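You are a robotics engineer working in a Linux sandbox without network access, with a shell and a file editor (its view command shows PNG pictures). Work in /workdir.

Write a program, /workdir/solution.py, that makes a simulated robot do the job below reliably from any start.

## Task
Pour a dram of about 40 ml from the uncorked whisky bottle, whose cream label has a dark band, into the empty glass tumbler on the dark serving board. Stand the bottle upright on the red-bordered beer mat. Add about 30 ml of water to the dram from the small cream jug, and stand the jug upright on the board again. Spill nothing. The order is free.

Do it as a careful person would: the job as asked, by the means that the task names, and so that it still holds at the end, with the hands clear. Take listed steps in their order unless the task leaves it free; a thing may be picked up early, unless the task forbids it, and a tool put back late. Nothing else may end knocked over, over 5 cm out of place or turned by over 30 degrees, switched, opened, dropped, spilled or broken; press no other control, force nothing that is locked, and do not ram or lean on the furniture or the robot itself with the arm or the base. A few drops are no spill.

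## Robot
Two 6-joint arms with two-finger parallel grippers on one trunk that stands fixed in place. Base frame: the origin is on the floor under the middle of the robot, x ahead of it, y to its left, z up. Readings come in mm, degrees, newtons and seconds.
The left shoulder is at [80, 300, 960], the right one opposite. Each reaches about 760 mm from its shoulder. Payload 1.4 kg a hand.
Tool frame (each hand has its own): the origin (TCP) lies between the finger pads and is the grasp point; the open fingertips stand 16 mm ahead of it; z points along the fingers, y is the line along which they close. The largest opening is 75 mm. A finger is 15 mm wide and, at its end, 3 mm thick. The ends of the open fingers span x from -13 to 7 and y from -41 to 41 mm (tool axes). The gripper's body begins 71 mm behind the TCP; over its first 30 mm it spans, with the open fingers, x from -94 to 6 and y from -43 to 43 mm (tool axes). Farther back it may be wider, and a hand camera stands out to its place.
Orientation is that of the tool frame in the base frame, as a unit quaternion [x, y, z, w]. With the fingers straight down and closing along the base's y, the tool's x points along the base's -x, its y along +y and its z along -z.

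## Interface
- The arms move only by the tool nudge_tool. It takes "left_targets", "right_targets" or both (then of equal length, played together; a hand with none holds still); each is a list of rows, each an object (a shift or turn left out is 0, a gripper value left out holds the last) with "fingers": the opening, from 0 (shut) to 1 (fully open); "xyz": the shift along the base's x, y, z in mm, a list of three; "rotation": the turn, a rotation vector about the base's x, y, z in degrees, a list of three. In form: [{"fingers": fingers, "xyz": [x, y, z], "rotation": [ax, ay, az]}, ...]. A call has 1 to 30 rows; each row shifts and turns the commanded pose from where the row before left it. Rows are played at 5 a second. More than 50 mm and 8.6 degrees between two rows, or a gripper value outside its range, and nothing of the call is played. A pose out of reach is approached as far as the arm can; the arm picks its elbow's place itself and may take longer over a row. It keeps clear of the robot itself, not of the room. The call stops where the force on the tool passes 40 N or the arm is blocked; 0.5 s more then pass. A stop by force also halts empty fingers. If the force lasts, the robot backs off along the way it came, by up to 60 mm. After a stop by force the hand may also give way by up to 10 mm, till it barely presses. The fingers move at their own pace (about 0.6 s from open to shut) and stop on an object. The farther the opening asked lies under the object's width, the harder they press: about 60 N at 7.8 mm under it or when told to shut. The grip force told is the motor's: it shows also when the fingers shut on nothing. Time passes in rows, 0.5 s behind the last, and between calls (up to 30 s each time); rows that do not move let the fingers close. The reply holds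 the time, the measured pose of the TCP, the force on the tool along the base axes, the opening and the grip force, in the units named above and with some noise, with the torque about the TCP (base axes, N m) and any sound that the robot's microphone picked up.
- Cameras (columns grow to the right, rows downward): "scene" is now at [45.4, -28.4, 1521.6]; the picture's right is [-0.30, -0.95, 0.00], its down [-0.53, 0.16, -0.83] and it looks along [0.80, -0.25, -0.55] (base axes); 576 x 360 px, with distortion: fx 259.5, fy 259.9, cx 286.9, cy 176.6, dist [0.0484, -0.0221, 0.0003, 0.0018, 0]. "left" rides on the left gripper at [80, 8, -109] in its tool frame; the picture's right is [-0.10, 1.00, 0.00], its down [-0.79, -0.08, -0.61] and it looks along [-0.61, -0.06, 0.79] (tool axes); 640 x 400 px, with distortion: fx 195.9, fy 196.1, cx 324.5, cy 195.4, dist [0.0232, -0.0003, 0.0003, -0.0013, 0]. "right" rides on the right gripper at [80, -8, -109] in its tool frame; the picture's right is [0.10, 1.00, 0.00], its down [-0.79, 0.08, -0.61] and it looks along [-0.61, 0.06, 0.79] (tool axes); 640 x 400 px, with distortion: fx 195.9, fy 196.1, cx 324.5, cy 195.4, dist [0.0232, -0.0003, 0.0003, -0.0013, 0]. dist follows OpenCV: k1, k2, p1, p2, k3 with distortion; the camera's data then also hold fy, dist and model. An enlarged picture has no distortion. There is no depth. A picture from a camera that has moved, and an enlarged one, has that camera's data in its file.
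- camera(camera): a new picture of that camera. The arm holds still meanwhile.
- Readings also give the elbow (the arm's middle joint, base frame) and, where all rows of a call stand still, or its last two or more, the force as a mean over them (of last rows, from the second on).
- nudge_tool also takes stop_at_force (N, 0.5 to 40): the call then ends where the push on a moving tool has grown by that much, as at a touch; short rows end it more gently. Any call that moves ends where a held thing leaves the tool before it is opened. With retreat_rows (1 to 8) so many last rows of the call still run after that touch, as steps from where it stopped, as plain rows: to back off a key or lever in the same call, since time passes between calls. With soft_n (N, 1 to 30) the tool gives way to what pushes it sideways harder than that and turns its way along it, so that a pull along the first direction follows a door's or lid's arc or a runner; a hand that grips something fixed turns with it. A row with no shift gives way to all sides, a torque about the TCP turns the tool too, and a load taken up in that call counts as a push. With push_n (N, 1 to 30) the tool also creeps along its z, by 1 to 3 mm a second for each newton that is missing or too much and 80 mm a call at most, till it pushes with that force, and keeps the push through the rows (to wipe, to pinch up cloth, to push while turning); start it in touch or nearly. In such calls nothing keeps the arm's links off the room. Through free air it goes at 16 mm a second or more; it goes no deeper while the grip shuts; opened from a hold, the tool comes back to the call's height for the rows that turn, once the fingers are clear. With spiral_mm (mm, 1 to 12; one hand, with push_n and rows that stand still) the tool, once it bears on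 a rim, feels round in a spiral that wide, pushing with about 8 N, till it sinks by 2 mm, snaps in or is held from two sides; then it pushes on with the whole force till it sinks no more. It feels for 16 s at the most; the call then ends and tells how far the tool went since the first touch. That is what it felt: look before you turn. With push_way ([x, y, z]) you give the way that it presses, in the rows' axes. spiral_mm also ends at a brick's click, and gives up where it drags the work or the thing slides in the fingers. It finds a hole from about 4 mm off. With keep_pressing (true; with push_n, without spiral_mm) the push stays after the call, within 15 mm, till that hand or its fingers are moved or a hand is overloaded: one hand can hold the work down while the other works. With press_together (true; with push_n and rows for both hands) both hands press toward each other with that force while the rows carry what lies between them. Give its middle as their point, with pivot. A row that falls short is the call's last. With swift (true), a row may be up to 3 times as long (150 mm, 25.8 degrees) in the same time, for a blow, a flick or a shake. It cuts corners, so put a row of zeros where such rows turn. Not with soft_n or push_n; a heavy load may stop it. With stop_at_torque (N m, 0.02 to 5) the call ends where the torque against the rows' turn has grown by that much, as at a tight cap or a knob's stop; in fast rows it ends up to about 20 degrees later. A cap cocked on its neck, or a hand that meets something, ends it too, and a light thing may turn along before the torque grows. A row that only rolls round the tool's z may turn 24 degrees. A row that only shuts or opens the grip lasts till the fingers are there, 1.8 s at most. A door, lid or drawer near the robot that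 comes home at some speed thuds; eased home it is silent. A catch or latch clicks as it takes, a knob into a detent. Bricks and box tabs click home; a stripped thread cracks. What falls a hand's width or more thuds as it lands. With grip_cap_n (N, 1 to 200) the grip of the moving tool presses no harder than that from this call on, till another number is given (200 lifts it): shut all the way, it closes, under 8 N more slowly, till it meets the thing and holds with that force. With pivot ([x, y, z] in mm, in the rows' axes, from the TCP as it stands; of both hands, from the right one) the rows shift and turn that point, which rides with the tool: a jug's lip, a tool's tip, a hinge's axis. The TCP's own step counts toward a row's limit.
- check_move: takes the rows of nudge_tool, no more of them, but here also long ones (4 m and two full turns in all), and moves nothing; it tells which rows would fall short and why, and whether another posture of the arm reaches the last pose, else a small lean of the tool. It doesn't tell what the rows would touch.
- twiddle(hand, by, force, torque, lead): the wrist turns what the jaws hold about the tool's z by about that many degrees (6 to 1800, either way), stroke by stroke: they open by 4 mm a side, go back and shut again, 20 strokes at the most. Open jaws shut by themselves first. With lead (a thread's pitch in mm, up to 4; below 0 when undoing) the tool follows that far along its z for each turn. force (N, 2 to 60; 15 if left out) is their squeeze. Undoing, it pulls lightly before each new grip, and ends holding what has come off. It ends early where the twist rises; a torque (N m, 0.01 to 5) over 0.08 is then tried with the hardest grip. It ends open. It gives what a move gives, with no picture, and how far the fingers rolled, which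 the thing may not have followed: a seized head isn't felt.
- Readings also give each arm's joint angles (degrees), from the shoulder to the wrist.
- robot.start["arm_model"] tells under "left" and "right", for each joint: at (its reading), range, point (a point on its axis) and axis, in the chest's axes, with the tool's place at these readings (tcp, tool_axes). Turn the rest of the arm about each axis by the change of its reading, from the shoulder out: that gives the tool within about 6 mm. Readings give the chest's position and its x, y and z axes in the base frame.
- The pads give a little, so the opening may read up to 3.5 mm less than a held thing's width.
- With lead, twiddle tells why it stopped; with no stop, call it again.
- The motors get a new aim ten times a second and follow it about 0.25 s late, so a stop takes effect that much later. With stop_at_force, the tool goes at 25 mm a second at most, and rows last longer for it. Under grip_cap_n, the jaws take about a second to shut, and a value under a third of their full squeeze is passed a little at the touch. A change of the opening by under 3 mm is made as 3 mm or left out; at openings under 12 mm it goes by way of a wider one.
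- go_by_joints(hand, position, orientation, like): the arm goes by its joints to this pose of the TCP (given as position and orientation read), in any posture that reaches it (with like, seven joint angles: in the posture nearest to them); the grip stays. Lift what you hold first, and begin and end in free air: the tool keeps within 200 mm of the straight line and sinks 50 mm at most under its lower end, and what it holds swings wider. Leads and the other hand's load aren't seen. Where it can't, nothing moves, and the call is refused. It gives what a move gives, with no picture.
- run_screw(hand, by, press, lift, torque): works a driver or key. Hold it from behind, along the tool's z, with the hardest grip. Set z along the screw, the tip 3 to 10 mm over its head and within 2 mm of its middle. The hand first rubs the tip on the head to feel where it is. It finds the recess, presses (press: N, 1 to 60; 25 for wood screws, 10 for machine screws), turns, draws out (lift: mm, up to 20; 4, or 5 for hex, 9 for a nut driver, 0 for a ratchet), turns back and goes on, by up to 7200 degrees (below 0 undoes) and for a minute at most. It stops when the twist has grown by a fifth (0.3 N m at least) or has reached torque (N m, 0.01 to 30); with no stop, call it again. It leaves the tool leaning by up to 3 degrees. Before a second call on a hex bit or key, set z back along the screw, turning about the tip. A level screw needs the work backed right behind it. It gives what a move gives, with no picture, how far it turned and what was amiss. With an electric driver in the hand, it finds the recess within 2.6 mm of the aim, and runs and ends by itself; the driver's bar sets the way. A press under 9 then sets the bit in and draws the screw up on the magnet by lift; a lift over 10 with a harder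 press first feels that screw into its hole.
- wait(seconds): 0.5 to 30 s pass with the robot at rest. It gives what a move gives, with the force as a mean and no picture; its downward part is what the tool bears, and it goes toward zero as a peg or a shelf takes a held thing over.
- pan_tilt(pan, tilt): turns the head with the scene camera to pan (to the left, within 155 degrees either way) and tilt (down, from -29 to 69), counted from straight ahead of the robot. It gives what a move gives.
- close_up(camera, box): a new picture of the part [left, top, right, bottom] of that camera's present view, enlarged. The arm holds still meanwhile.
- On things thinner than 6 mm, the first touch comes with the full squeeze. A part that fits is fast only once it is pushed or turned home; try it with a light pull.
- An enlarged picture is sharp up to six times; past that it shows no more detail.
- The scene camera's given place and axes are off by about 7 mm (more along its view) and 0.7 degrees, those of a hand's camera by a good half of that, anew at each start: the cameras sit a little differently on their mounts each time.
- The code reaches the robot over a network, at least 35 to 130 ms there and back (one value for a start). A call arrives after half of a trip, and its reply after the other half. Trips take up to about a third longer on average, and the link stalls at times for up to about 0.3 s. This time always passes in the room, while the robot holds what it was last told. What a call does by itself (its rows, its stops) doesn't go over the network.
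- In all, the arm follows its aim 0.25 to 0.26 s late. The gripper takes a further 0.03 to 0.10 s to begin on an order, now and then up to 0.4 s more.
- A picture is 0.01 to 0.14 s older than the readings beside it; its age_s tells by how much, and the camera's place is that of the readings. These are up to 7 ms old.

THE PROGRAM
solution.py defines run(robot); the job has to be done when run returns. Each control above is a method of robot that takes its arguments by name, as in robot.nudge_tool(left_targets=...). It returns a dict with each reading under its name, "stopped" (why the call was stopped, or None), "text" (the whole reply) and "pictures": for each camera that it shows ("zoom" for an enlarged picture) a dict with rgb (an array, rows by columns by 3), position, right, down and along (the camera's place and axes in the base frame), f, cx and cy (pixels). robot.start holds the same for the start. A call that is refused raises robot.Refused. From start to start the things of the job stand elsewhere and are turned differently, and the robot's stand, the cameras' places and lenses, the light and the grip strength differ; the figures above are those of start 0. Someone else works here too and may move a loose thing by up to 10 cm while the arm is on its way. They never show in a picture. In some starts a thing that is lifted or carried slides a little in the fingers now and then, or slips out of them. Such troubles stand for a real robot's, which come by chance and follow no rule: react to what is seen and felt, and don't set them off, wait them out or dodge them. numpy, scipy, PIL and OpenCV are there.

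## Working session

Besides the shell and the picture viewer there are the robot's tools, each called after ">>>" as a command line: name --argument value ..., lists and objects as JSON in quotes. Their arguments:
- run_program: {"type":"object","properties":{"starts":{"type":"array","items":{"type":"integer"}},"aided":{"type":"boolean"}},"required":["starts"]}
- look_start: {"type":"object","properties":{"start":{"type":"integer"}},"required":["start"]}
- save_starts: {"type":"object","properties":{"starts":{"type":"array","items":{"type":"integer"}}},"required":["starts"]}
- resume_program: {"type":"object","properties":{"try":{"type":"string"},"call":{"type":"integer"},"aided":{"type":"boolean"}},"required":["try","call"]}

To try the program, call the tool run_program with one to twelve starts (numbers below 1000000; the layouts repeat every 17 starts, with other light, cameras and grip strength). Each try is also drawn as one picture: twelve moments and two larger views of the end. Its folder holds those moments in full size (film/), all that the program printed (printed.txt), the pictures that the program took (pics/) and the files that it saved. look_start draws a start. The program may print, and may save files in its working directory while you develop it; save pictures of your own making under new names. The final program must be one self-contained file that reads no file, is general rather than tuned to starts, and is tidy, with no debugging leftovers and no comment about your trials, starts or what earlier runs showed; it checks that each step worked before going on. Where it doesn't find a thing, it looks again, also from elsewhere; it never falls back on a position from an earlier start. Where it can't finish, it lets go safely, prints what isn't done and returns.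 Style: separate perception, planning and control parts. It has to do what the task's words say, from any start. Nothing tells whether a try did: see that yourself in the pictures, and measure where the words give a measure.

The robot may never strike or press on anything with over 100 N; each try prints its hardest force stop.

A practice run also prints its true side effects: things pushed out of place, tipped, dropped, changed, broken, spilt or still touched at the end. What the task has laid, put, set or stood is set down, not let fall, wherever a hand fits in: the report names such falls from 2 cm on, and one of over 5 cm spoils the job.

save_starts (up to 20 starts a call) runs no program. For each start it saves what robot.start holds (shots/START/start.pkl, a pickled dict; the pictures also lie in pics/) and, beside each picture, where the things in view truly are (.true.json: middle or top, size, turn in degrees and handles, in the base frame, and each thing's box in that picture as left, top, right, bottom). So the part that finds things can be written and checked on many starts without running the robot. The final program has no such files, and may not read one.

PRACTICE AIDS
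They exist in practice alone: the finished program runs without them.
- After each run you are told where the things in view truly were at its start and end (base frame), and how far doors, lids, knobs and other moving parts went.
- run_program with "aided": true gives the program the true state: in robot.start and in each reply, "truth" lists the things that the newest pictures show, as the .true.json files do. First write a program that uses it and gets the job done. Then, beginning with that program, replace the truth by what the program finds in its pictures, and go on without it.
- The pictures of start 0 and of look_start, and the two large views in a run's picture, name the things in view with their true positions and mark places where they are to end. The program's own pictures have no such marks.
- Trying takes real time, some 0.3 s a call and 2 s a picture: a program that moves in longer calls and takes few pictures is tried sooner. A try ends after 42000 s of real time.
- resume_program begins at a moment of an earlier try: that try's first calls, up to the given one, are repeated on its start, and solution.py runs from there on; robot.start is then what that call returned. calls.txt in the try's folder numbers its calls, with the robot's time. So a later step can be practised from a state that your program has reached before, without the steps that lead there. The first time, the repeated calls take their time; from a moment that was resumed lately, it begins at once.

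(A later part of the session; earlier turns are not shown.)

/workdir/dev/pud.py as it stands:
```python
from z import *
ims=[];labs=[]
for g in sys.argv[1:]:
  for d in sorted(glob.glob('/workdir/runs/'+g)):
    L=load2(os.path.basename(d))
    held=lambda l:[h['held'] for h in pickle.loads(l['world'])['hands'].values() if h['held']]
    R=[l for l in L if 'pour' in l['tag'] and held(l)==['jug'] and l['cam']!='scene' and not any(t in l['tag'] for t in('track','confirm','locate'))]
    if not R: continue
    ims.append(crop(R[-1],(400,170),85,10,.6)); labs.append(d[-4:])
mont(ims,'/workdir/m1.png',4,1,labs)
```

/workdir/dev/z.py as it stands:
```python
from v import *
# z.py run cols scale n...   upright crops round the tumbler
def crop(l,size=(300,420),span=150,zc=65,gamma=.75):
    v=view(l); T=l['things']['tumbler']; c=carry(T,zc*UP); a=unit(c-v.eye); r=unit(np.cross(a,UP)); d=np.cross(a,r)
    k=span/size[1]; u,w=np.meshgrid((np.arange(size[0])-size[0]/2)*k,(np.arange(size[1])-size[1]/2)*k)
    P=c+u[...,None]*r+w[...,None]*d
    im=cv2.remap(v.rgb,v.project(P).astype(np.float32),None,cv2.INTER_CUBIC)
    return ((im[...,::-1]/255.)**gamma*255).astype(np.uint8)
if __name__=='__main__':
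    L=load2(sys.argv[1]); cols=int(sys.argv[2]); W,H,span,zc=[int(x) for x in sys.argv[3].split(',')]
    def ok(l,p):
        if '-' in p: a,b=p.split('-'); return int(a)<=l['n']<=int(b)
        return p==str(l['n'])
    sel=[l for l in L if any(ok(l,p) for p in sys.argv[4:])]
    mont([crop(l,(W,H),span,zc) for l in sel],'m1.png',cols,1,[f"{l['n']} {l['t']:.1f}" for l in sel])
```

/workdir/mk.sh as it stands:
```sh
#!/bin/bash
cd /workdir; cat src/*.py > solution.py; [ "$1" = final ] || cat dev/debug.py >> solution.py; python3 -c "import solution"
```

```bash
cd /workdir && cat src/f_control.py src/g_job.py
```

```text
# ======================================================================================
# Control
# ======================================================================================

class Arm:
    """Moves one hand to true poses, making up for the soft joints' sag and friction."""

    def __init__(self, robot, world, side):
        self.robot, self.world, self.side = robot, world, side
        self.hand = world.hands[side]
        self.command = self.hand.chain.hand(self.hand.joints)
        self.bias = np.zeros(6)         # what the joints were last seen to miss their aim by
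        self.empty_bias = self.bias
        self.moving = np.zeros(6)       # the way each joint last went
        self.aim = self.hand.joints
        self.reached_in = False         # whether something may stand between the fingers

    def _play(self, rows):
        hand = self.hand
        for first in range(0, len(rows), 30):
            reply = self.robot.nudge_tool(**{self.side + "_targets": rows[first:first + 30]})
            self.world.read(reply)
            if reply["stopped"]:
                self.command = hand.chain.hand(hand.joints)
                self._check_hold()
                raise Trouble(f"the {self.side} hand was {reply['stopped'].split(';')[0]}")
            if any("out of reach" in reading for reading in reply):
                sag = hand.weight * hand.sag(hand.joints)
                self.command = hand.chain.hand(hand.joints - sag - self.bias)
                raise Trouble(f"the {self.side} hand's way was out of reach")
            self._check_hold()

    def _check_hold(self):
        name = self.hand.held
        if name and self.hand.opening < VESSELS[name].width[0]:
            self._unload()
            raise Trouble(f"the {name} slipped out of the fingers")

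    def _unload(self):
        self.hand.held, self.hand.weight = None, 0.0
        self.moving, self.bias = np.zeros(6), self.empty_bias

    def follow(self, poses, weight=None, rest=2, touching=False, gently=False):
        """Go through the poses, one a row, while the load that is borne changes to weight.

        A gentle move goes on from the last aim, and makes up only slowly for missing that.
        """
        self._check_hold()
        hand = self.hand
        joints, reached = hand.joints_for(poses), self.aim if gently else hand.joints
        weight = hand.weight if weight is None else weight
        weights = np.linspace(hand.weight, weight, len(poses) + 1)[1:]
        sags = weights[:, None] * hand.sag(joints)
        rows = []
        for aim, load, sag in zip(joints - hand.flex * sags, weights, sags):
            moves = np.abs(aim - reached) > 0.07
            self.moving = np.where(moves, np.sign(aim - reached), self.moving)
            reached = np.where(moves, aim, reached)
            lead = FRICTION * (1 + 0.07 * load * np.array([0, 1, 1, 1, 0, 0])) * self.moving
            for step in line(self.command, hand.chain.hand(aim + lead - sag - self.bias), 45, 8):
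                change = gap(self.command, step).tolist()
                rows.append({"xyz": change[:3], "rotation": change[3:]})
                self.command = step
        hand.weight, self.aim = weight, reached
        self._play(rows + [{}] * rest)
        gain = 0.12 if gently else 0.8 if rest and not touching else 0.0
        self.bias = np.clip(self.bias + gain * (hand.joints - reached), -3, 3)

    def go(self, *corners, pace=1.0, **how):
        pace *= 0.7 if self.hand.held else 1.0
        route = [self.hand.pose, *corners]
        self.follow(np.vstack([line(a, b, 35 * pace, 7 * pace, eased=True)
                               for a, b in zip(route, route[1:])]), **how)

    def settle(self, goal, within=1.5):
        """Correct the pose, asking less with each try, as sticking joints go to and fro."""
        for allowed in within + 0.7 * np.arange(10):
            miss = gap(self.hand.pose, goal)
            if length(miss[:3]) < allowed and length(miss[3:]) < 0.4 * allowed:
                return
            if self.reached_in and not self.hand.held and length(miss[:3]) > 12:
                raise Trouble(f"something is in the {self.side} hand's way")
            self.go(goal, pace=0.4)
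        raise Trouble(f"the {self.side} hand does not get to its aim")

    def travel(self, goal, within=4.0, check=None):
        """Go to the goal by a free way; stop for the check a hand's breadth before it."""
        if length(gap(self.hand.pose, goal)) < within:
            return
        route = plan_route(self.world, self.side, goal)
        if check:
            leg, halt = next((k, p) for k, ends in enumerate(zip([self.hand.pose, *route], route))
                             for p in line(*ends, 10, 90) if length(gap(p, goal)[:3]) < 90)
            self.go(*route[:leg], halt)
            check()
            route = route[leg:]
        self.go(*route)
        self.settle(goal, within)

    def rise_from_start(self):
        """Come up from in front of the counter's edge."""
        park = park_pose(self.hand)
        self.go(hand_pose((285, place_of(park)[1], 960), 0, 90), park)

    def grip(self, vessel, grip):
        """Shut the fingers on a vessel that stands between them, and lift it."""
        hand = self.hand
        self._play([{"fingers": 0.8}, {"fingers": 0.0}, {}])
        if not vessel.width[0] <= hand.opening <= vessel.width[1]:
            raise Trouble(f"the fingers did not shut on the {vessel.name}'s body")
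        del self.world.things[vessel.name]
        hand.held, hand.grip, hand.first_grip, self.empty_bias = vessel.name, grip, grip, self.bias
        start = hand.pose
        self.follow(line(start, shifted(start, 5 * UP), 1, 1), weight=vessel.weight, rest=0)
        self.go(shifted(start, LIFT * UP), pace=0.4)
        sag = hand.sag(hand.joints)
        more = np.clip(sag @ (self.bias - self.empty_bias) / (sag @ sag), -0.6, 0.6)
        hand.weight, self.bias = hand.weight + more / 0.8, self.bias - more * sag
        self.settle(shifted(start, LIFT * UP), 4)

    def hover(self, stand):
        self.travel(shifted(stand, LIFT * UP) @ inverse(self.hand.grip))

    def set_down(self, stand):
        """Lower the load till the surface has taken its weight over, and let go."""
        hand = self.hand
        goal = stand @ inverse(hand.grip)
        near = shifted(goal, 8 * UP)
        self.go(near, pace=0.3)
        self.settle(near)
        self.follow(line(near, goal, 1.5, 1), rest=0)
        self.bias = (self.bias + self.empty_bias) / 2
        self.follow(line(goal, shifted(goal, -1.5 * UP), 0.2, 1), weight=0.0, touching=True)
        rest = hand.pose @ hand.grip
        if abs(gap(rest, stand)[2]) > 12 or lean_of(rest) > 6:
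            raise Trouble(f"the {hand.held} does not come to stand")
        self.world.things[hand.held] = stand
        self.release()

    def release(self):
        """Open the fingers and draw them back."""
        self._unload()
        self.follow(self.hand.pose[None], rest=0)
        self._play([{"fingers": 1.0}, {}])
        self.go(backed_off(self.hand.pose, STAND_OFF), pace=0.35)
        self.reached_in = False


class Dispenser:
    """Pours in brisk tips, as a trickle would scatter, and reads the gauge after each.

    A tip goes only so much farther than the last as can let out what is still lacking.
    """

    NEAR_ENOUGH = 3.0
    LEFT_OVER = 0.15    # of what a tip gave, so much more comes with the next
    TIP_BACK = 6.0

    def __init__(self, arm, eyes, gauge, pour):
        self.arm, self.eyes, self.gauge, self.pour = arm, eyes, gauge, pour
        self.tilt = self.steepest = pour.tilts[0]
        self.aimed_at, self.goal = 0.0, arm.hand.pose

    def _hold(self, tilt):
        return self.pour.hold(self.arm.world.pose_of("tumbler"), tilt, self.arm.hand.grip)

    def _glide(self, poses, rest=0):
        self.goal = poses[-1]
        self.arm.follow(poses, rest=rest, gently=True)

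    def _tilt_to(self, tilt, rows, rest=0, rise=0.0):
        tilts = np.linspace(self.tilt, tilt, rows + 1)[1:]
        self.tilt = tilt
        self._glide(shifted(self._hold(tilts), rise * UP), rest)

    def _aim(self):
        """Look at the vessel and bring its lip to its place, without tilting it any farther."""
        hand = self.arm.hand
        supposed = lean_of(hand.pose @ hand.grip)
        self.eyes.track(hand.side)
        if hand.has_slid():
            raise Trouble(f"the {hand.held} has slid in the fingers")
        lag = np.clip(supposed - lean_of(hand.pose @ hand.grip), 0, self.tilt - self.pour.tilts[0])
        self.tilt, self.steepest = self.tilt - lag, self.steepest - lag
        self._glide(line(self.goal, self._hold(self.tilt), 2, 1, eased=True))
        self.aimed_at = self.tilt

    def fill_to(self, target):
        """Pour till the tumbler holds the target; the vessel ends tilted back in any case."""
        vessel = self.pour.vessel
        volume = before = at_first = self.gauge.read()
        try:
            while volume < target - self.NEAR_ENOUGH:
                if self.steepest >= vessel.tilts[-1]:
                    raise Trouble(f"no more comes out of the {vessel.name}")
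                if volume < at_first + 2 and self.tilt > self.aimed_at + 5:
                    self._aim()
                more = target - volume - self.LEFT_OVER * (volume - before)
                outflow = np.interp(self.steepest, vessel.tilts, vessel.outflow) + more
                self.steepest = np.interp(outflow, vessel.outflow, vessel.tilts)
                self._tilt_to(self.steepest, 8, rest=4)
                self._tilt_to(max(self.tilt - self.TIP_BACK, vessel.tilts[0]), 3, rise=2)
                before, volume = volume, self.gauge.read()
        finally:
            if self.arm.hand.held:
                self._tilt_to(vessel.tilts[0], 12, rise=8)


# ======================================================================================
# The job
# ======================================================================================

class Job:
    MOST_ROUNDS = 24

    def __init__(self, robot):
        self.world = World(robot.start)
        self.eyes = Eyes(robot, self.world)
        self.arms = {side: Arm(robot, self.world, side) for side in self.world.hands}
        self.troubles = (Trouble, robot.Refused)
        self.poured = set()
        self.water_mark = None      # the volume at which there is enough water
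        self.homes = {}             # where things first stood, turned as when they were last taken
        self.shift = None           # how the tumbler was last moved

    def work(self):
        """Look, do the first thing that is left, and so on till nothing is."""
        for _ in range(self.MOST_ROUNDS):
            try:
                self.look_round()
                left = self.left_to_do()
                if not left:
                    print("The dram is poured and watered; the bottle and the jug are put away.")
                    return
                next(iter(left.values()))()
            except self.troubles as trouble:
                print(f"Looking again, as {trouble}.")
        self.give_up()

    def give_up(self):
        for step in (self.stand_anywhere, self.clear_hands):
            try:
                step()
            except self.troubles as trouble:
                print(f"The hands are not clear, as {trouble}.")
        print("Not done: " + ("; ".join(self.left_to_do()) or "the last check") + ".")

    def left_to_do(self):
        steps = {}
        if WHISKY not in self.poured:
            steps["pour the whisky"] = partial(self.serve, WHISKY)
        if not self.stands_on("bottle", "mat", MAT_SIZE, 32):
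            steps["stand the bottle on the beer mat"] = partial(self.put_away, WHISKY)
        if WATER not in self.poured:
            steps["add the water"] = partial(self.serve, WATER)
        if not self.stands_on("jug", "board", BOARD_SIZE, 28):
            steps["stand the jug on the board"] = partial(self.put_away, WATER)
        if not self.tumbler_is_home():
            steps["put the tumbler back"] = partial(self.put_away, GLASS)
        return steps

    def stands_on(self, name, base, size, margin):
        things = self.world.things
        if name not in things or base not in things:
            return False
        place = place_of(inverse(things[base]) @ things[name])
        return bool(np.all(np.abs(place[:2]) < np.divide(size[:2], 2) - margin))

    def tumbler_is_home(self):
        at = self.world.things.get("tumbler")
        return at is not None and length(gap(at, self.homes.get("tumbler", at))[:3]) < LEEWAY + 3

    def busy_arm(self):
        return next((arm for arm in self.arms.values() if arm.hand.held), None)

    def clear_hands(self):
        for arm in sorted(self.arms.values(), key=lambda a: place_of(a.hand.pose)[0]):
            if place_of(arm.hand.pose)[2] < BOARD_Z and not arm.reached_in:
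                arm.rise_from_start()
            if arm.reached_in and not arm.hand.held:
                arm.release()
            arm.travel(park_pose(arm.hand), within=25)

    def look_round(self):
        self.clear_hands()
        if "board" not in self.world.things:
            self.eyes.aim_head(0, 42)
        self.eyes.survey()
        for side in self.arms:
            self.eyes.locate(side)

    def find(self, name):
        """A thing's pose; what the head has not seen is sought with the hands' cameras."""
        for arm in self.arms.values():
            if not self.world.knows(name) and not arm.hand.held:
                for lookout in (lookout_pose, park_pose):
                    arm.travel(lookout(arm.hand), within=25)
                    self.eyes.locate(arm.side)
                    self.eyes.seek_missing(self.eyes.panorama(arm.side))
        return self.world.pose_of(name)

    def serve(self, vessel):
        """Pour from a vessel and put it away, or make one move that prepares for that."""
        world, arm = self.world, self.busy_arm()
        self.find("tumbler")
        self.find(vessel.name)
        if not arm:
            take = (vessel is WHISKY and plan_view(world)) or plan_serving(world, vessel)
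            arm = self.pick_up(take)
            if take.vessel is GLASS:
                self.shift = take
            if take.move_to is not None:
                self.stand(arm, stands_near(world, take.move_to))
                return
        hand = arm.hand
        if hand.held == vessel.name and not hand.has_slid():
            pour, watch = plan_pour(world, hand)
            if watch is not None:
                self.pour(arm, pour, watch)
        self.put_away(VESSELS[hand.held])

    def pick_up(self, take):
        arm, world, name = self.arms[take.side], self.world, take.vessel.name
        world.things[name] = take.at

        def sight(*cameras):
            self.eyes.locate(take.side)
            self.eyes.confirm(name, take.side, *cameras)
            return world.things[name] @ inverse(take.grip)

        before = backed_off(take.at @ inverse(take.grip), STAND_OFF)
        arm.travel(before, check=partial(sight, "scene"))
        sight("scene")
        for distance in (45, 0):
            goal = backed_off(sight(), distance)
            arm.reached_in = distance == 0
            arm.go(goal, pace=0.3)
            arm.settle(goal)
        at = world.things[name]
        self.homes[name] = pose(place_of(self.homes.get(name, at)), axes_of(at))
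        arm.grip(take.vessel, inverse(arm.hand.pose) @ at)
        self.eyes.track(take.side)
        return arm

    def pour(self, arm, pour, watch):
        world, vessel, watcher = self.world, pour.vessel, self.arms[OTHER[arm.side]]

        def sight():
            self.eyes.locate(watcher.side)
            self.eyes.confirm("tumbler", watcher.side, "scene")

        try:
            watcher.travel(watch, check=sight)
            sight()
            start = pour.hold(world.pose_of("tumbler"), pour.tilts[0])
            arm.travel(shifted(start, 8 * UP), check=sight)
            sight()
            gauge = Gauge(self.eyes, watcher.side)
            Dispenser(arm, self.eyes, gauge, pour).fill_to(self.mark_for(vessel, gauge))
        except Trouble:
            if arm.hand.held:
                world.poor_views.append(place_of(watch @ watcher.hand.mount))
            raise
        self.poured.add(vessel)
        print(f"The tumbler holds {world.volume:.0f} ml after pouring from the {vessel.name}.")
        watcher.travel(park_pose(watcher.hand), within=25)
        self.eyes.locate(watcher.side)

    def mark_for(self, vessel, gauge):
        """The volume that the tumbler is to be filled to."""
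        if vessel is WATER and self.water_mark is None:
            dram = gauge.read()
            if dram < DRAM_ML / 2:
                raise Trouble("the dram is not seen in the tumbler")
            self.water_mark = dram + WATER_ML
        return DRAM_ML if vessel is WHISKY else self.water_mark

    def stands_for(self, vessel):
        if vessel is WHISKY:
            if not self.world.knows("mat"):
                self.look_round()
            self.find("mat")
            return mat_stands(self.world)
        home = self.homes.get(vessel.name)
        return (board_stands if vessel is WATER else stands_near)(self.world, home)

    def put_away(self, vessel):
        world, arm = self.world, self.busy_arm()
        if not arm:
            self.find(vessel.name)
            arm = self.pick_up(plan_return(world, vessel, self.stands_for(vessel)))
        vessel = VESSELS[arm.hand.held]
        shift = self.shift if vessel is WATER and not self.tumbler_is_home() else None
        self.stand(arm, self.stands_for(vessel), room_for(world, shift))

    def stand(self, arm, stands, kept_free=None):
        """Stand the load in one of these poses; failing that, where it can be taken anew."""
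        try:
            stand = plan_stand(self.world, arm.hand, stands, kept_free)
        except Trouble:
            self.stand_anywhere()
            raise
        arm.hover(stand)
        self.eyes.track(arm.side)
        if arm.hand.held == "bottle":
            mat = self.world.pose_of("mat")
            self.eyes.confirm("mat", "scene")
            stand = shifted(stand, gap(mat, self.world.pose_of("mat"))[:3])
        arm.set_down(stand)

    def stand_anywhere(self):
        arm = self.busy_arm()
        if arm:
            home = self.homes[arm.hand.held]
            stands = np.vstack([stands_at(place_of(home), yaw_of(home)), board_stands(self.world)])
            stand = plan_stand(self.world, arm.hand, stands)
            arm.hover(stand)
            arm.set_down(stand)


def run(robot):
    Job(robot).work()
```

```bash
cd /workdir && cat dev/debug.py | head -80; for d in runs/028_*; do echo $d $(grep -c -i "survey" $d/trace.txt) $(wc -l < $d/calls.txt); done; cat runs/028_start510/printed.txt | head -30
```

```text
# ---- development wrapper ----
import pickle as _pk, time as _tm, traceback as _tb
np.set_printoptions(precision=1,suppress=True,linewidth=200)
_LOG=[]; _TXT=[]; _ST={'n':0,'pic':0,'t':0,'stack':[],'truth':{}}
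def say(*a,loud=False):
    s=f"{_ST['n']:3d} {_ST['t']:6.1f} "+' '.join(f'{x:.2f}' if isinstance(x,(float,np.floating)) else str(x) for x in a); _TXT.append(s)
    if loud: print(s)
class _Proxy:
    def __init__(s,r): s._r=r; s.start=r.start; s.Refused=r.Refused
    def __getattr__(s,name):
        f=getattr(s._r,name)
        def g(**k):
            if _ST['n']>1100: raise RuntimeError('too many calls')
            r=f(**k); _ST['n']+=1; _ST['t']=r.get('time_s',_ST['t']); _ST['pic']+=len(r.get('pictures') or {})
            for t in r.get('truth') or []:
                if 'centre' in t and (t['name']!='whisky bottle' or t['size'][2]==274): _ST['truth'][t['name']]=t
            if r.get('stopped'): say('STOPPED',r['stopped'][:110],loud=True)
            for k in r:
                if 'out of reach' in k: say('SHORT',str(r[k])[:110],loud=True)
            snd=[l for l in r.get('text','').split('\n') if 'sound' in l.lower() or 'heard' in l.lower()]
            if snd: say('SOUND',snd,loud=True)
            return r
        return g
def _wrap(owner,name,after=None,before=None):
    f=owner[name] if isinstance(owner,dict) else getattr(owner,name)
    def g(*a,**k):
        _ST['stack'].append(name); t=_tm.process_time(); b=before(*a,**k) if before else None
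        try: r=f(*a,**k)
        except Trouble as e:
            if not hasattr(e,'said'): e.said=1; say('TROUBLE','/'.join(_ST['stack']),e); print(_ST['n'],end=' ')
            raise
        finally: _ST['stack'].pop()
        _ST['dt']=_tm.process_time()-t
        if after: after(r,b,*a,**k)
        return r
    if isinstance(owner,dict): owner[name]=g
    else: setattr(owner,name,g)
def _p(P): return f"{place_of(P)} y{yaw_of(P):.0f} l{lean_of(P):.1f}"
def _h(P): return f"{place_of(P)} h{bearing(P[:3,2]):.0f} p{-np.degrees(np.arcsin(P[2,2])):.0f}"
def _things(w): return dict(w.things,**{h.held:h.pose@h.grip for h in w.hands.values() if h.held})
def _a(r,b,s,camera,*a,**k):
    r._log=dict(n=_ST['n'],pic=_ST['pic'],t=_ST['t'],tag='/'.join(_ST['stack']),cam=camera,camera=r.camera,focal=r.focal,centre=r.centre,dist=r.dist,things=_things(s.world),truth=dict(_ST['truth']),world=_pk.dumps({'yaw':s.world.room_yaw,'things':s.world.things,'hands':{k:{a:b for a,b in vars(h).items() if a!='chain'} for k,h in s.world.hands.items()}}))
    _LOG.append(r._log)
_wrap(Eyes,'look',_a)
def _a(r,b,s,side):
    h=s.world.hands[side]; _LOG[-1]['camera']=s.camera_pose(side); say('locate',side,gap(b,h.pose),'err',h.error,'w/',h.held,'dt',_ST['dt'])
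_wrap(Eyes,'locate',_a,lambda s,side:s.world.hands[side].pose)
def _a(r,b,views,name,guess,*a,**k):
    if 'search' in _ST['stack'] or 'survey' in _ST['stack']: return
    for v in views:
        if hasattr(v,'_log'): v._log['things'][name.replace('gauge','tumbler')]=r.pose
    per=[(v._log['cam'][0],round(float(v.match(o,r.pose).mean()),2) if len(o) else 0,round(float(sh),2)) for v in views for o,sh in [shown_outline(v,name,r.pose)]]
    say('fit',name,gap(guess,r.pose),'score',r.score,per,'dt',_ST['dt'])
_wrap(globals(),'fit',_a)
_wrap(globals(),'search',lambda r,b,v,name,*a,**k:say('search',name,_p(r.pose),r.score,r.share,'dt',_ST['dt']))
def _a(r,b,s,*a,**k):
    for l in _LOG[b:]: l['things']=_things(s.world); l['camera']=s.scene_camera if l['cam']=='scene' else l['camera']
_wrap(Eyes,'survey',_a,lambda *a,**k:len(_LOG))
_wrap(globals(),'plan_serving',lambda r,b,*a,**k:say('take',r.vessel.name,r.side,_h(r.at@inverse(r.grip)),'d %.0f'%-bearing(inverse(r.grip)[:3,2]),'' if r.move_to is None else 'MOVE '+_p(r.move_to),'dt',_ST['dt']))
_wrap(globals(),'plan_pour',lambda r,b,*a,**k:say('pour',r[0] and (r[0].heading,r[0].skew,r[0].raised+r[0].heights[::4]),r[1] is not None and _h(r[1]),'dt',_ST['dt']))
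_wrap(globals(),'plan_stand',lambda r,b,*a,**k:say('stand',_p(r),'dt',_ST['dt']))
_wrap(globals(),'plan_route',lambda r,b,w,side,g:say('route',side,*[place_of(p).round() for p in r],'dt',_ST['dt']))
_wrap(Arm,'follow',lambda r,b,s,poses,**k:say('  follow',s.side,len(poses),place_of(poses[-1]),'miss',gap(poses[-1],s.hand.pose),'bias',s.bias,'w',s.hand.weight,'o',s.hand.opening))
_wrap(Gauge,'__init__')
_wrap(Gauge,'_edges',lambda r,b,s,v:_ST.update(top=(r[0]+np.clip(r[0],0,maximum_filter1d(np.abs(r[1]),11)/2))[s.volumes>7].max()))
_wrap(Gauge,'_ring',lambda r,b,*a,**k:say('ring',r,_ST['top']))
_wrap(Gauge,'read',lambda r,b,*a,**k:say('calm',r,_ST['top']))
_wrap(Dispenser,'_tilt_to',lambda r,b,s,t,*a,**k:say('tilt',t,'is',lean_of(s.arm.hand.pose@s.arm.hand.grip)))
for _c,_ns in((Eyes,'confirm track'),(Arm,'grip set_down release settle travel'),(Job,'look_round pick_up pour put_away stand give_up')):
    for _n in _ns.split(): _wrap(_c,_n,None,(lambda n:lambda *a,**k:say('>',n))(_n) if _c is Job or _n in('grip','set_down','release') else None)
Job.MOST_ROUNDS=14
_run=run
def run(robot):
    try:
        P=_Proxy(robot)
        if robot.start.get('time_s',1)>0:
            P.start=dict(P.wait(seconds=.5),pictures={c:P.camera(camera=c)['pictures'][c] for c in('scene','left','right')})
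            J=Job(P); J.poured.add(WHISKY); J.eyes.aim_head(0,42); J.work()
runs/028_start510 0 611
runs/028_start511 0 366
runs/028_start514 0 324
runs/028_start516 0 543
runs/028_start517 0 315
runs/028_start519 0 395
runs/028_start521 0 489
runs/028_start522 0 499
runs/028_start523 0 451
runs/028_start524 0 546
runs/028_start525 0 356
runs/028_start526 0 445
The tumbler holds 41 ml after pouring from the bottle.
The tumbler holds 72 ml after pouring from the jug.
The dram is poured and watered; the bottle and the jug are put away.
```

```bash
cd /workdir/dev && python3 pud.py '028_*' | tail -15; ls -la m1.png
```

```text
-rw-r--r-- 1 agent agent 607858 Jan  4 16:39 m1.png
```

```bash
cd /workdir && for d in runs/028_*; do echo $d rounds $(grep -c "> look_round" $d/trace.txt) picks $(grep -c "> pick_up" $d/trace.txt); done; cat dev/pud.py; ls -lat *.png dev/*.png | head -4
```

```text
runs/028_start510 rounds 10 picks 9
runs/028_start511 rounds 4 picks 3
runs/028_start514 rounds 3 picks 2
runs/028_start516 rounds 8 picks 7
runs/028_start517 rounds 3 picks 2
runs/028_start519 rounds 5 picks 4
runs/028_start521 rounds 7 picks 6
runs/028_start522 rounds 7 picks 6
runs/028_start523 rounds 6 picks 5
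runs/028_start524 rounds 9 picks 8
runs/028_start525 rounds 4 picks 3
runs/028_start526 rounds 6 picks 5
from z import *
ims=[];labs=[]
for g in sys.argv[1:]:
  for d in sorted(glob.glob('/workdir/runs/'+g)):
    L=load2(os.path.basename(d))
    held=lambda l:[h['held'] for h in pickle.loads(l['world'])['hands'].values() if h['held']]
    R=[l for l in L if 'pour' in l['tag'] and held(l)==['jug'] and l['cam']!='scene' and not any(t in l['tag'] for t in('track','confirm','locate'))]
    if not R: continue
    ims.append(crop(R[-1],(400,170),85,10,.6)); labs.append(d[-4:])
mont(ims,'/workdir/m1.png',4,1,labs)
-rw-r--r-- 1 agent agent 1347704 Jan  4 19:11 m1.png
-rw-r--r-- 1 agent agent  607858 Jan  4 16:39 dev/m1.png
-rw-r--r-- 1 agent agent   84014 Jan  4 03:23 dev/m2.png
```

View /workdir/m1.png

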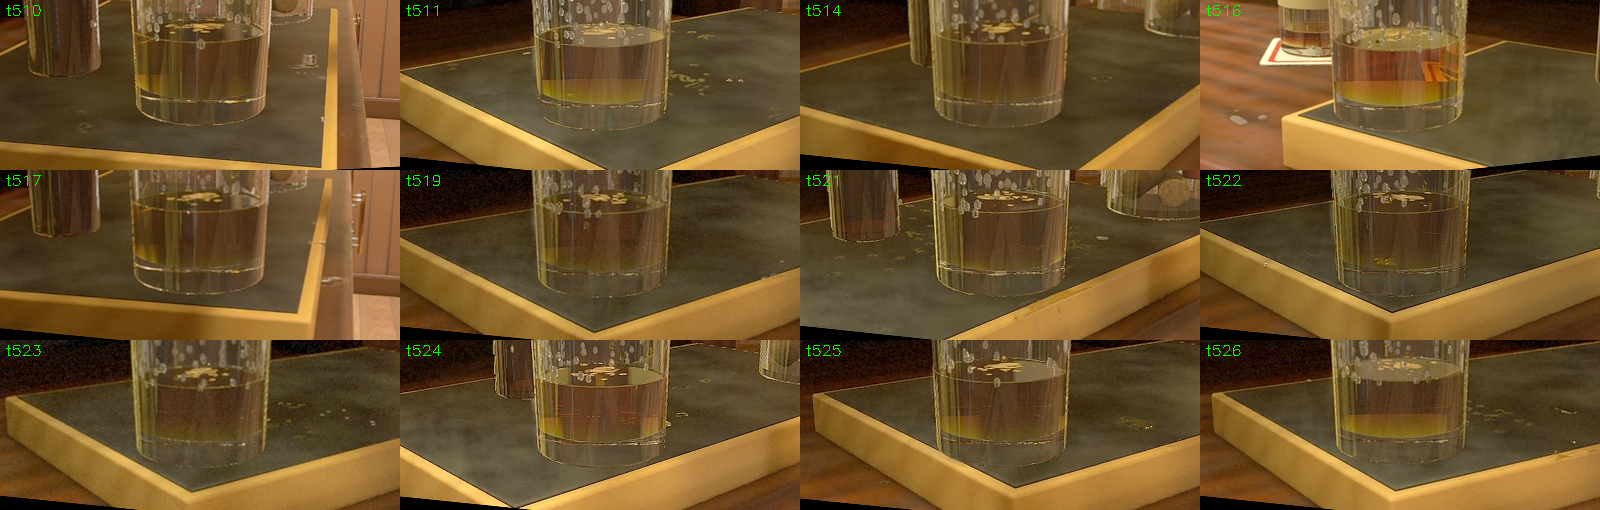

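```bash
cd /workdir && ./mk.sh final && tail -3 solution.py && grep -n -i -E "open\(|pickle|truth|debug|trial|start [0-9]" solution.py; mkdir -p dev/old/src028 && cp src/*.py dev/old/src028/
```

```text
def run(robot):
    Job(robot).work()
```

>>> run_program --starts '[1022,1023,1025,1028,1030,1020,1021,1024,1026,1027,1029,1031]'

```text
start 1022: the program ran to its end; ended at 453 s after 404 calls; force stops 0; side effects: none; picture: runs/029_start1022/film.png
truly, at the start (base frame, mm): whisky bottle middle [628.0, 171.0, 1040.0], turned 38.0 degrees; medium tumbler middle [543.0, -18.0, 975.0], turned -69.0 degrees; beer mat middle [505.0, 265.0, 904.0], turned -165.0 degrees; water jug middle [567.0, -167.0, 974.0], turned -97.0 degrees; cork stopper middle [513.0, 357.0, 919.0], turned -84.0 degrees; glass jar middle [579.0, -282.0, 1006.0], turned -84.0 degrees; serving board middle [616.0, -151.0, 917.0], turned -84.0 degrees; top bar drawer middle [646.0, 516.0, 752.0], slid to 0.0 (shut 0.0, open 415.0); dasher bottle middle [659.0, -83.0, 978.0], turned -84.0 degrees; dasher top middle [659.0, -83.0, 1034.0], turned -84.0 degrees
truly, at the end (base frame, mm): whisky bottle middle [505.0, 266.0, 1042.0], turned 35.0 degrees; medium tumbler middle [543.0, -18.0, 975.0], turned -69.0 degrees; beer mat middle [505.0, 265.0, 904.0], turned -165.0 degrees; water jug middle [557.0, -164.0, 974.0], turned -137.0 degrees; cork stopper middle [513.0, 357.0, 919.0], turned -84.0 degrees; glass jar middle [579.0, -282.0, 1006.0], turned -84.0 degrees; serving board middle [616.0, -151.0, 917.0], turned -84.0 degrees
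truly, parts that move: top bar drawer slides from 0 (shut) to 415 (open) mm: 0 at the start, 0 to 0 on the way, 0 at the end
Looking again, as the bottle slipped out of the fingers.
The tumbler holds 42 ml after pouring from the bottle.
The tumbler holds 71 ml after pouring from the jug.
The dram is poured and watered; the bottle and the jug are put away.

start 1023: the program ran to its end; ended at 474 s after 397 calls; force stops 0; side effects: none; picture: runs/029_start1023/film.png
truly, at the start (base frame, mm): 
truly, at the end (base frame, mm): whisky bottle middle [707.0, 140.0, 1042.0], turned 154.0 degrees; medium tumbler middle [648.0, -164.0, 975.0], turned -167.0 degrees; beer mat middle [703.0, 138.0, 904.0], turned -177.0 degrees; water jug middle [537.0, -298.0, 974.0], turned -137.0 degrees; serving board top [588.0, -301.0, 931.0], turned -97.0 degrees; glass jar middle [523.0, -421.0, 1006.0], turned -97.0 degrees; serving board middle [588.0, -301.0, 917.0], turned -97.0 degrees; dasher top middle [645.0, -244.0, 1034.0], turned -97.0 degrees; cork stopper middle [600.0, 217.0, 919.0], turned -97.0 degrees; dasher bottle middle [645.0, -244.0, 978.0], turned -97.0 degrees
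truly, parts that move: top bar drawer slides from 0 (shut) to 415 (open) mm: 0 at the start, 0 to 0 on the way, 0 at the end
The tumbler holds 41 ml after pouring from the bottle.
The tumbler holds 71 ml after pouring from the jug.
The dram is poured and watered; the bottle and the jug are put away.

start 1025: the program ran to its end; ended at 463 s after 402 calls; force stops 0; side effects: none; picture: runs/029_start1025/film.png
truly, at the start (base frame, mm): 
truly, at the end (base frame, mm): whisky bottle middle [562.0, 215.0, 1042.0], turned 39.0 degrees; medium tumbler middle [599.0, -54.0, 975.0], turned 158.0 degrees; beer mat middle [563.0, 214.0, 904.0], turned -1.0 degrees; water jug middle [589.0, -176.0, 974.0], turned -135.0 degrees; glass jar middle [609.0, -294.0, 1006.0], turned -90.0 degrees; cork stopper middle [608.0, 348.0, 919.0], turned -90.0 degrees; serving board middle [659.0, -167.0, 917.0], turned -90.0 degrees
truly, parts that move: top bar drawer slides from 0 (shut) to 415 (open) mm: 0 at the start, 0 to 0 on the way, 0 at the end
The tumbler holds 38 ml after pouring from the bottle.
The tumbler holds 69 ml after pouring from the jug.
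The dram is poured and watered; the bottle and the jug are put away.

start 1028: the program ran to its end; ended at 446 s after 354 calls; force stops 0; side effects: none; picture: runs/029_start1028/film.png
truly, at the start (base frame, mm): 
truly, at the end (base frame, mm): whisky bottle middle [626.0, 236.0, 1042.0], turned -73.0 degrees; medium tumbler middle [556.0, -50.0, 975.0], turned 6.0 degrees; beer mat middle [626.0, 235.0, 904.0], turned 154.0 degrees; water jug middle [548.0, -212.0, 974.0], turned 107.0 degrees; serving board top [608.0, -185.0, 931.0], turned -86.0 degrees; cork stopper middle [523.0, 326.0, 919.0], turned -86.0 degrees; glass jar middle [567.0, -314.0, 1006.0], turned -86.0 degrees; serving board middle [608.0, -185.0, 917.0], turned -86.0 degrees; dasher top middle [654.0, -118.0, 1034.0], turned -86.0 degrees; dasher bottle middle [654.0, -118.0, 978.0], turned -86.0 degrees
truly, parts that move: top bar drawer slides from 0 (shut) to 415 (open) mm: 0 at the start, 0 to 0 on the way, 0 at the end; second bar drawer slides from 0 (shut) to 415 (open) mm: 0 at the start, 0 to 0 on the way, 0 at the end
The tumbler holds 40 ml after pouring from the bottle.
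The tumbler holds 70 ml after pouring from the jug.
The dram is poured and watered; the bottle and the jug are put away.

start 1030: the program ran to its end; ended at 560 s after 413 calls; force stops 0; side effects: malt broken; spilled 27 ml or g; malt/cap was pushed out of place; mat was pushed out of place; malt was dropped, not set down; something was spilt; picture: runs/029_start1030/film.png
truly, at the start (base frame, mm): 
truly, at the end (base frame, mm): whisky bottle middle [3255.0, -9885.0, -59866.0], turned 129.0 degrees; medium tumbler middle [615.0, -113.0, 975.0], turned -30.0 degrees; beer mat middle [828.0, 52.0, 904.0], turned 27.0 degrees; water jug middle [573.0, -269.0, 974.0], turned -140.0 degrees; serving board top [627.0, -266.0, 931.0], turned -96.0 degrees; glass jar middle [563.0, -386.0, 1006.0], turned -96.0 degrees; cork stopper middle [625.0, 267.0, 917.0], turned -127.0 degrees; serving board middle [627.0, -266.0, 917.0], turned -96.0 degrees; dasher top middle [684.0, -209.0, 1034.0], turned -96.0 degrees; dasher bottle middle [684.0, -209.0, 978.0], turned -96.0 degrees
truly, parts that move: top bar drawer slides from 0 (shut) to 415 (open) mm: 0 at the start, 0 to 0 on the way, 0 at the end
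The tumbler holds 41 ml after pouring from the bottle.
Looking again, as the bottle does not come to stand.
Looking again, as the mat is not seen where it stood.
Looking again, as the left hand does not get to its aim.
Looking again, as the left hand does not get to its aim.
Looking again, as the left hand does not get to its aim.
Looking again, as the left hand does not get to its aim.
Looking again, as the bottle slipped out of the fingers.
Looking again, as there is no free way to put the bottle away.
Looking again, as there is no free way to put the bottle away.
Looking again, as there is no free way to put the bottle away.
Looking again, as there is no free way to put the bottle away.
Looking again, as there is no free way to put the bottle away.
Looking again, as there is no free way to put the bottle away.
Looking again, as there is no free way to put the bottle away.
Looking again, as there is no free way to put the bottle away.
Looking again, as there is no free way to put the bottle away.
Looking again, as there is no free way to put the bottle away.
Looking again, as there is no free way to put the bottle away.
Looking again, as there is no free way to put the bottle away.
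Looking again, as there is no free way to put the bottle away.
Looking again, as there is no free way to put the bottle away.
Looking again, as there is no free way to put the bottle away.
Looking again, as there is no free way to put the bottle away.
Looking again, as there is no free way to put the bottle away.
Not done: stand the bottle on the beer mat; add the water.

start 1020: the program ran to its end; ended at 532 s after 424 calls; force stops 0; side effects: none; picture: runs/029_start1020/film.png
truly, at the start (base frame, mm): 
truly, at the end (base frame, mm): whisky bottle middle [684.0, 163.0, 1042.0], turned -13.0 degrees; medium tumbler middle [539.0, -120.0, 975.0], turned -9.0 degrees; beer mat middle [685.0, 162.0, 904.0], turned -155.0 degrees; water jug middle [556.0, -265.0, 974.0], turned 95.0 degrees; glass jar middle [536.0, -387.0, 1006.0], turned -95.0 degrees; cork stopper middle [589.0, 253.0, 919.0], turned -95.0 degrees; serving board middle [596.0, -264.0, 917.0], turned -95.0 degrees; dasher top middle [652.0, -205.0, 1034.0], turned -95.0 degrees; dasher bottle middle [652.0, -205.0, 978.0], turned -95.0 degrees
truly, parts that move: top bar drawer slides from 0 (shut) to 415 (open) mm: 0 at the start, 0 to 0 on the way, 0 at the end
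The tumbler holds 42 ml after pouring from the bottle.
The tumbler holds 74 ml after pouring from the jug.
The dram is poured and watered; the bottle and the jug are put away.

start 1021: the program ran to its end; ended at 1287 s after 809 calls; force stops 0; side effects: jug tipped; spilled 124 ml or g; jug was dropped, not set down; something was spilt; picture: runs/029_start1021/film.png
truly, at the start (base frame, mm): 
truly, at the end (base frame, mm): whisky bottle middle [712.0, 111.0, 1042.0], turned 136.0 degrees; medium tumbler middle [596.0, -145.0, 975.0], turned -126.0 degrees; beer mat middle [709.0, 111.0, 904.0], turned 144.0 degrees; water jug middle [392.0, -778.0, 27.0], turned 129.0 degrees; serving board top [615.0, -278.0, 931.0], turned -97.0 degrees; glass jar middle [550.0, -398.0, 1006.0], turned -97.0 degrees; serving board middle [615.0, -278.0, 917.0], turned -97.0 degrees; cork stopper middle [627.0, 239.0, 919.0], turned -97.0 degrees; dasher top middle [672.0, -221.0, 1034.0], turned -97.0 degrees; dasher bottle middle [672.0, -221.0, 978.0], turned -97.0 degrees
truly, parts that move: top bar drawer slides from 0 (shut) to 415 (open) mm: 0 at the start, 0 to 0 on the way, 0 at the end
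Looking again, as the level in the tumbler cannot be read.
Looking again, as the level in the tumbler cannot be read.
The tumbler holds 39 ml after pouring from the bottle.
Looking again, as the jug slipped out of the fingers.
Looking again, as the jug slipped out of the fingers.
Looking again, as the jug is not seen where it stood.
Looking again, as the jug is not seen where it stood.
Looking again, as the jug is not seen where it stood.
Looking again, as the jug is not seen where it stood.
Looking again, as the jug is not seen where it stood.
Looking again, as the jug is not seen where it stood.
Looking again, as the jug is not seen where it stood.
Looking again, as the jug is not seen where it stood.
Looking again, as the jug is not seen where it stood.
Looking again, as the jug is not seen where it stood.
Looking again, as the jug is not seen where it stood.
Looking again, as the jug is not seen where it stood.
Looking again, as the jug is not seen where it stood.
Looking again, as the jug is not seen where it stood.
Looking again, as the jug is not seen where it stood.
Looking again, as the jug is not seen where it stood.
Looking again, as the jug is not seen where it stood.
Looking again, as the jug is not seen where it stood.
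Looking again, as the jug is not seen where it stood.
Not done: add the water; stand the jug on the board.

start 1024: the program ran to its end; ended at 358 s after 323 calls; force stops 0; side effects: none; picture: runs/029_start1024/film.png
truly, at the start (base frame, mm): 
truly, at the end (base frame, mm): whisky bottle middle [537.0, 203.0, 1042.0], turned 142.0 degrees; medium tumbler middle [555.0, -79.0, 975.0], turned -103.0 degrees; beer mat middle [539.0, 203.0, 904.0], turned 28.0 degrees; water jug middle [541.0, -208.0, 974.0], turned -130.0 degrees; serving board top [592.0, -200.0, 931.0], turned -89.0 degrees; glass jar middle [545.0, -328.0, 1006.0], turned -89.0 degrees; cork stopper middle [531.0, 314.0, 919.0], turned -89.0 degrees; serving board middle [592.0, -200.0, 917.0], turned -89.0 degrees; dasher top middle [641.0, -136.0, 1034.0], turned -89.0 degrees; dasher bottle middle [641.0, -136.0, 978.0], turned -89.0 degrees
truly, parts that move: top bar drawer slides from 0 (shut) to 415 (open) mm: 0 at the start, 0 to 0 on the way, 0 at the end; second bar drawer slides from 0 (shut) to 415 (open) mm: 0 at the start, 0 to 0 on the way, 0 at the end
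The tumbler holds 43 ml after pouring from the bottle.
The tumbler holds 72 ml after pouring from the jug.
The dram is poured and watered; the bottle and the jug are put away.

start 1026: the program ran to its end; ended at 691 s after 544 calls; force stops 0; side effects: none; picture: runs/029_start1026/film.png
truly, at the start (base frame, mm): 
truly, at the end (base frame, mm): whisky bottle middle [709.0, 223.0, 1042.0], turned -46.0 degrees; medium tumbler middle [694.0, 24.0, 975.0], turned -153.0 degrees; beer mat middle [707.0, 222.0, 904.0], turned -136.0 degrees; water jug middle [574.0, -140.0, 974.0], turned 121.0 degrees; serving board top [643.0, -122.0, 931.0], turned -86.0 degrees; cork stopper middle [559.0, 389.0, 919.0], turned -86.0 degrees; glass jar middle [602.0, -252.0, 1006.0], turned -86.0 degrees; serving board middle [643.0, -122.0, 917.0], turned -86.0 degrees
truly, parts that move: top bar drawer slides from 0 (shut) to 415 (open) mm: 0 at the start, 0 to 0 on the way, 0 at the end
The tumbler holds 40 ml after pouring from the bottle.
Looking again, as the jug slipped out of the fingers.
Looking again, as the tumbler is not seen where it stood.
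The tumbler holds 70 ml after pouring from the jug.
The dram is poured and watered; the bottle and the jug are put away.

start 1027: the program ran to its end; ended at 380 s after 326 calls; force stops 0; side effects: none; picture: runs/029_start1027/film.png
truly, at the start (base frame, mm): 
truly, at the end (base frame, mm): 
The tumbler holds 41 ml after pouring from the bottle.
The tumbler holds 72 ml after pouring from the jug.
The dram is poured and watered; the bottle and the jug are put away.

start 1029: the program ran to its end; ended at 577 s after 469 calls; force stops 0; side effects: none; picture: runs/029_start1029/film.png
truly, at the start (base frame, mm): whisky bottle middle [505.0, 135.0, 1040.0], turned 164.0 degrees; medium tumbler middle [572.0, 8.0, 975.0], turned 166.0 degrees; beer mat middle [645.0, 279.0, 904.0], turned -36.0 degrees; water jug middle [538.0, -122.0, 974.0], turned -86.0 degrees; serving board top [604.0, -134.0, 931.0], turned -86.0 degrees; glass jar middle [563.0, -264.0, 1006.0], turned -86.0 degrees; serving board middle [604.0, -134.0, 917.0], turned -86.0 degrees; top bar drawer middle [658.0, 531.0, 752.0], slid to 0.0 (shut 0.0, open 415.0); pint glass middle [711.0, 160.0, 713.0], turned -86.0 degrees; dasher bottle middle [650.0, -68.0, 978.0], turned -86.0 degrees; pint glass middle [717.0, 53.0, 713.0], turned -56.0 degrees; second bar drawer middle [658.0, 531.0, 615.0], slid to 0.0 (shut 0.0, open 415.0); dasher top middle [650.0, -68.0, 1034.0], turned -86.0 degrees
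truly, at the end (base frame, mm): whisky bottle middle [643.0, 280.0, 1042.0], turned 170.0 degrees; medium tumbler middle [544.0, -10.0, 975.0], turned 160.0 degrees; beer mat middle [645.0, 279.0, 904.0], turned -36.0 degrees; water jug middle [528.0, -117.0, 974.0], turned -133.0 degrees; serving board top [604.0, -134.0, 931.0], turned -86.0 degrees; cork stopper middle [520.0, 377.0, 919.0], turned -86.0 degrees; glass jar middle [563.0, -264.0, 1006.0], turned -86.0 degrees; serving board middle [604.0, -134.0, 917.0], turned -86.0 degrees
truly, parts that move: top bar drawer slides from 0 (shut) to 415 (open) mm: 0 at the start, 0 to 0 on the way, 0 at the end; second bar drawer slides from 0 (shut) to 415 (open) mm: 0 at the start, 0 to 0 on the way, 0 at the end
Looking again, as the bottle slipped out of the fingers.
Looking again, as the bottle slipped out of the fingers.
The tumbler holds 41 ml after pouring from the bottle.
The tumbler holds 71 ml after pouring from the jug.
The dram is poured and watered; the bottle and the jug are put away.

start 1031: the program ran to its end; ended at 467 s after 371 calls; force stops 0; side effects: none; picture: runs/029_start1031/film.png
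truly, at the start (base frame, mm): 
truly, at the end (base frame, mm): whisky bottle middle [551.0, 284.0, 1042.0], turned -103.0 degrees; medium tumbler middle [595.0, 20.0, 975.0], turned -166.0 degrees; beer mat middle [554.0, 282.0, 904.0], turned -26.0 degrees; water jug middle [591.0, -106.0, 974.0], turned -167.0 degrees; serving board top [673.0, -125.0, 931.0], turned -83.0 degrees; cork stopper middle [565.0, 381.0, 919.0], turned -83.0 degrees; glass jar middle [638.0, -257.0, 1006.0], turned -83.0 degrees
truly, parts that move: top bar drawer slides from 0 (shut) to 415 (open) mm: 0 at the start, 0 to 0 on the way, 0 at the end
The tumbler holds 43 ml after pouring from the bottle.
The tumbler holds 72 ml after pouring from the jug.
The dram is poured and watered; the bottle and the jug are put away.
```

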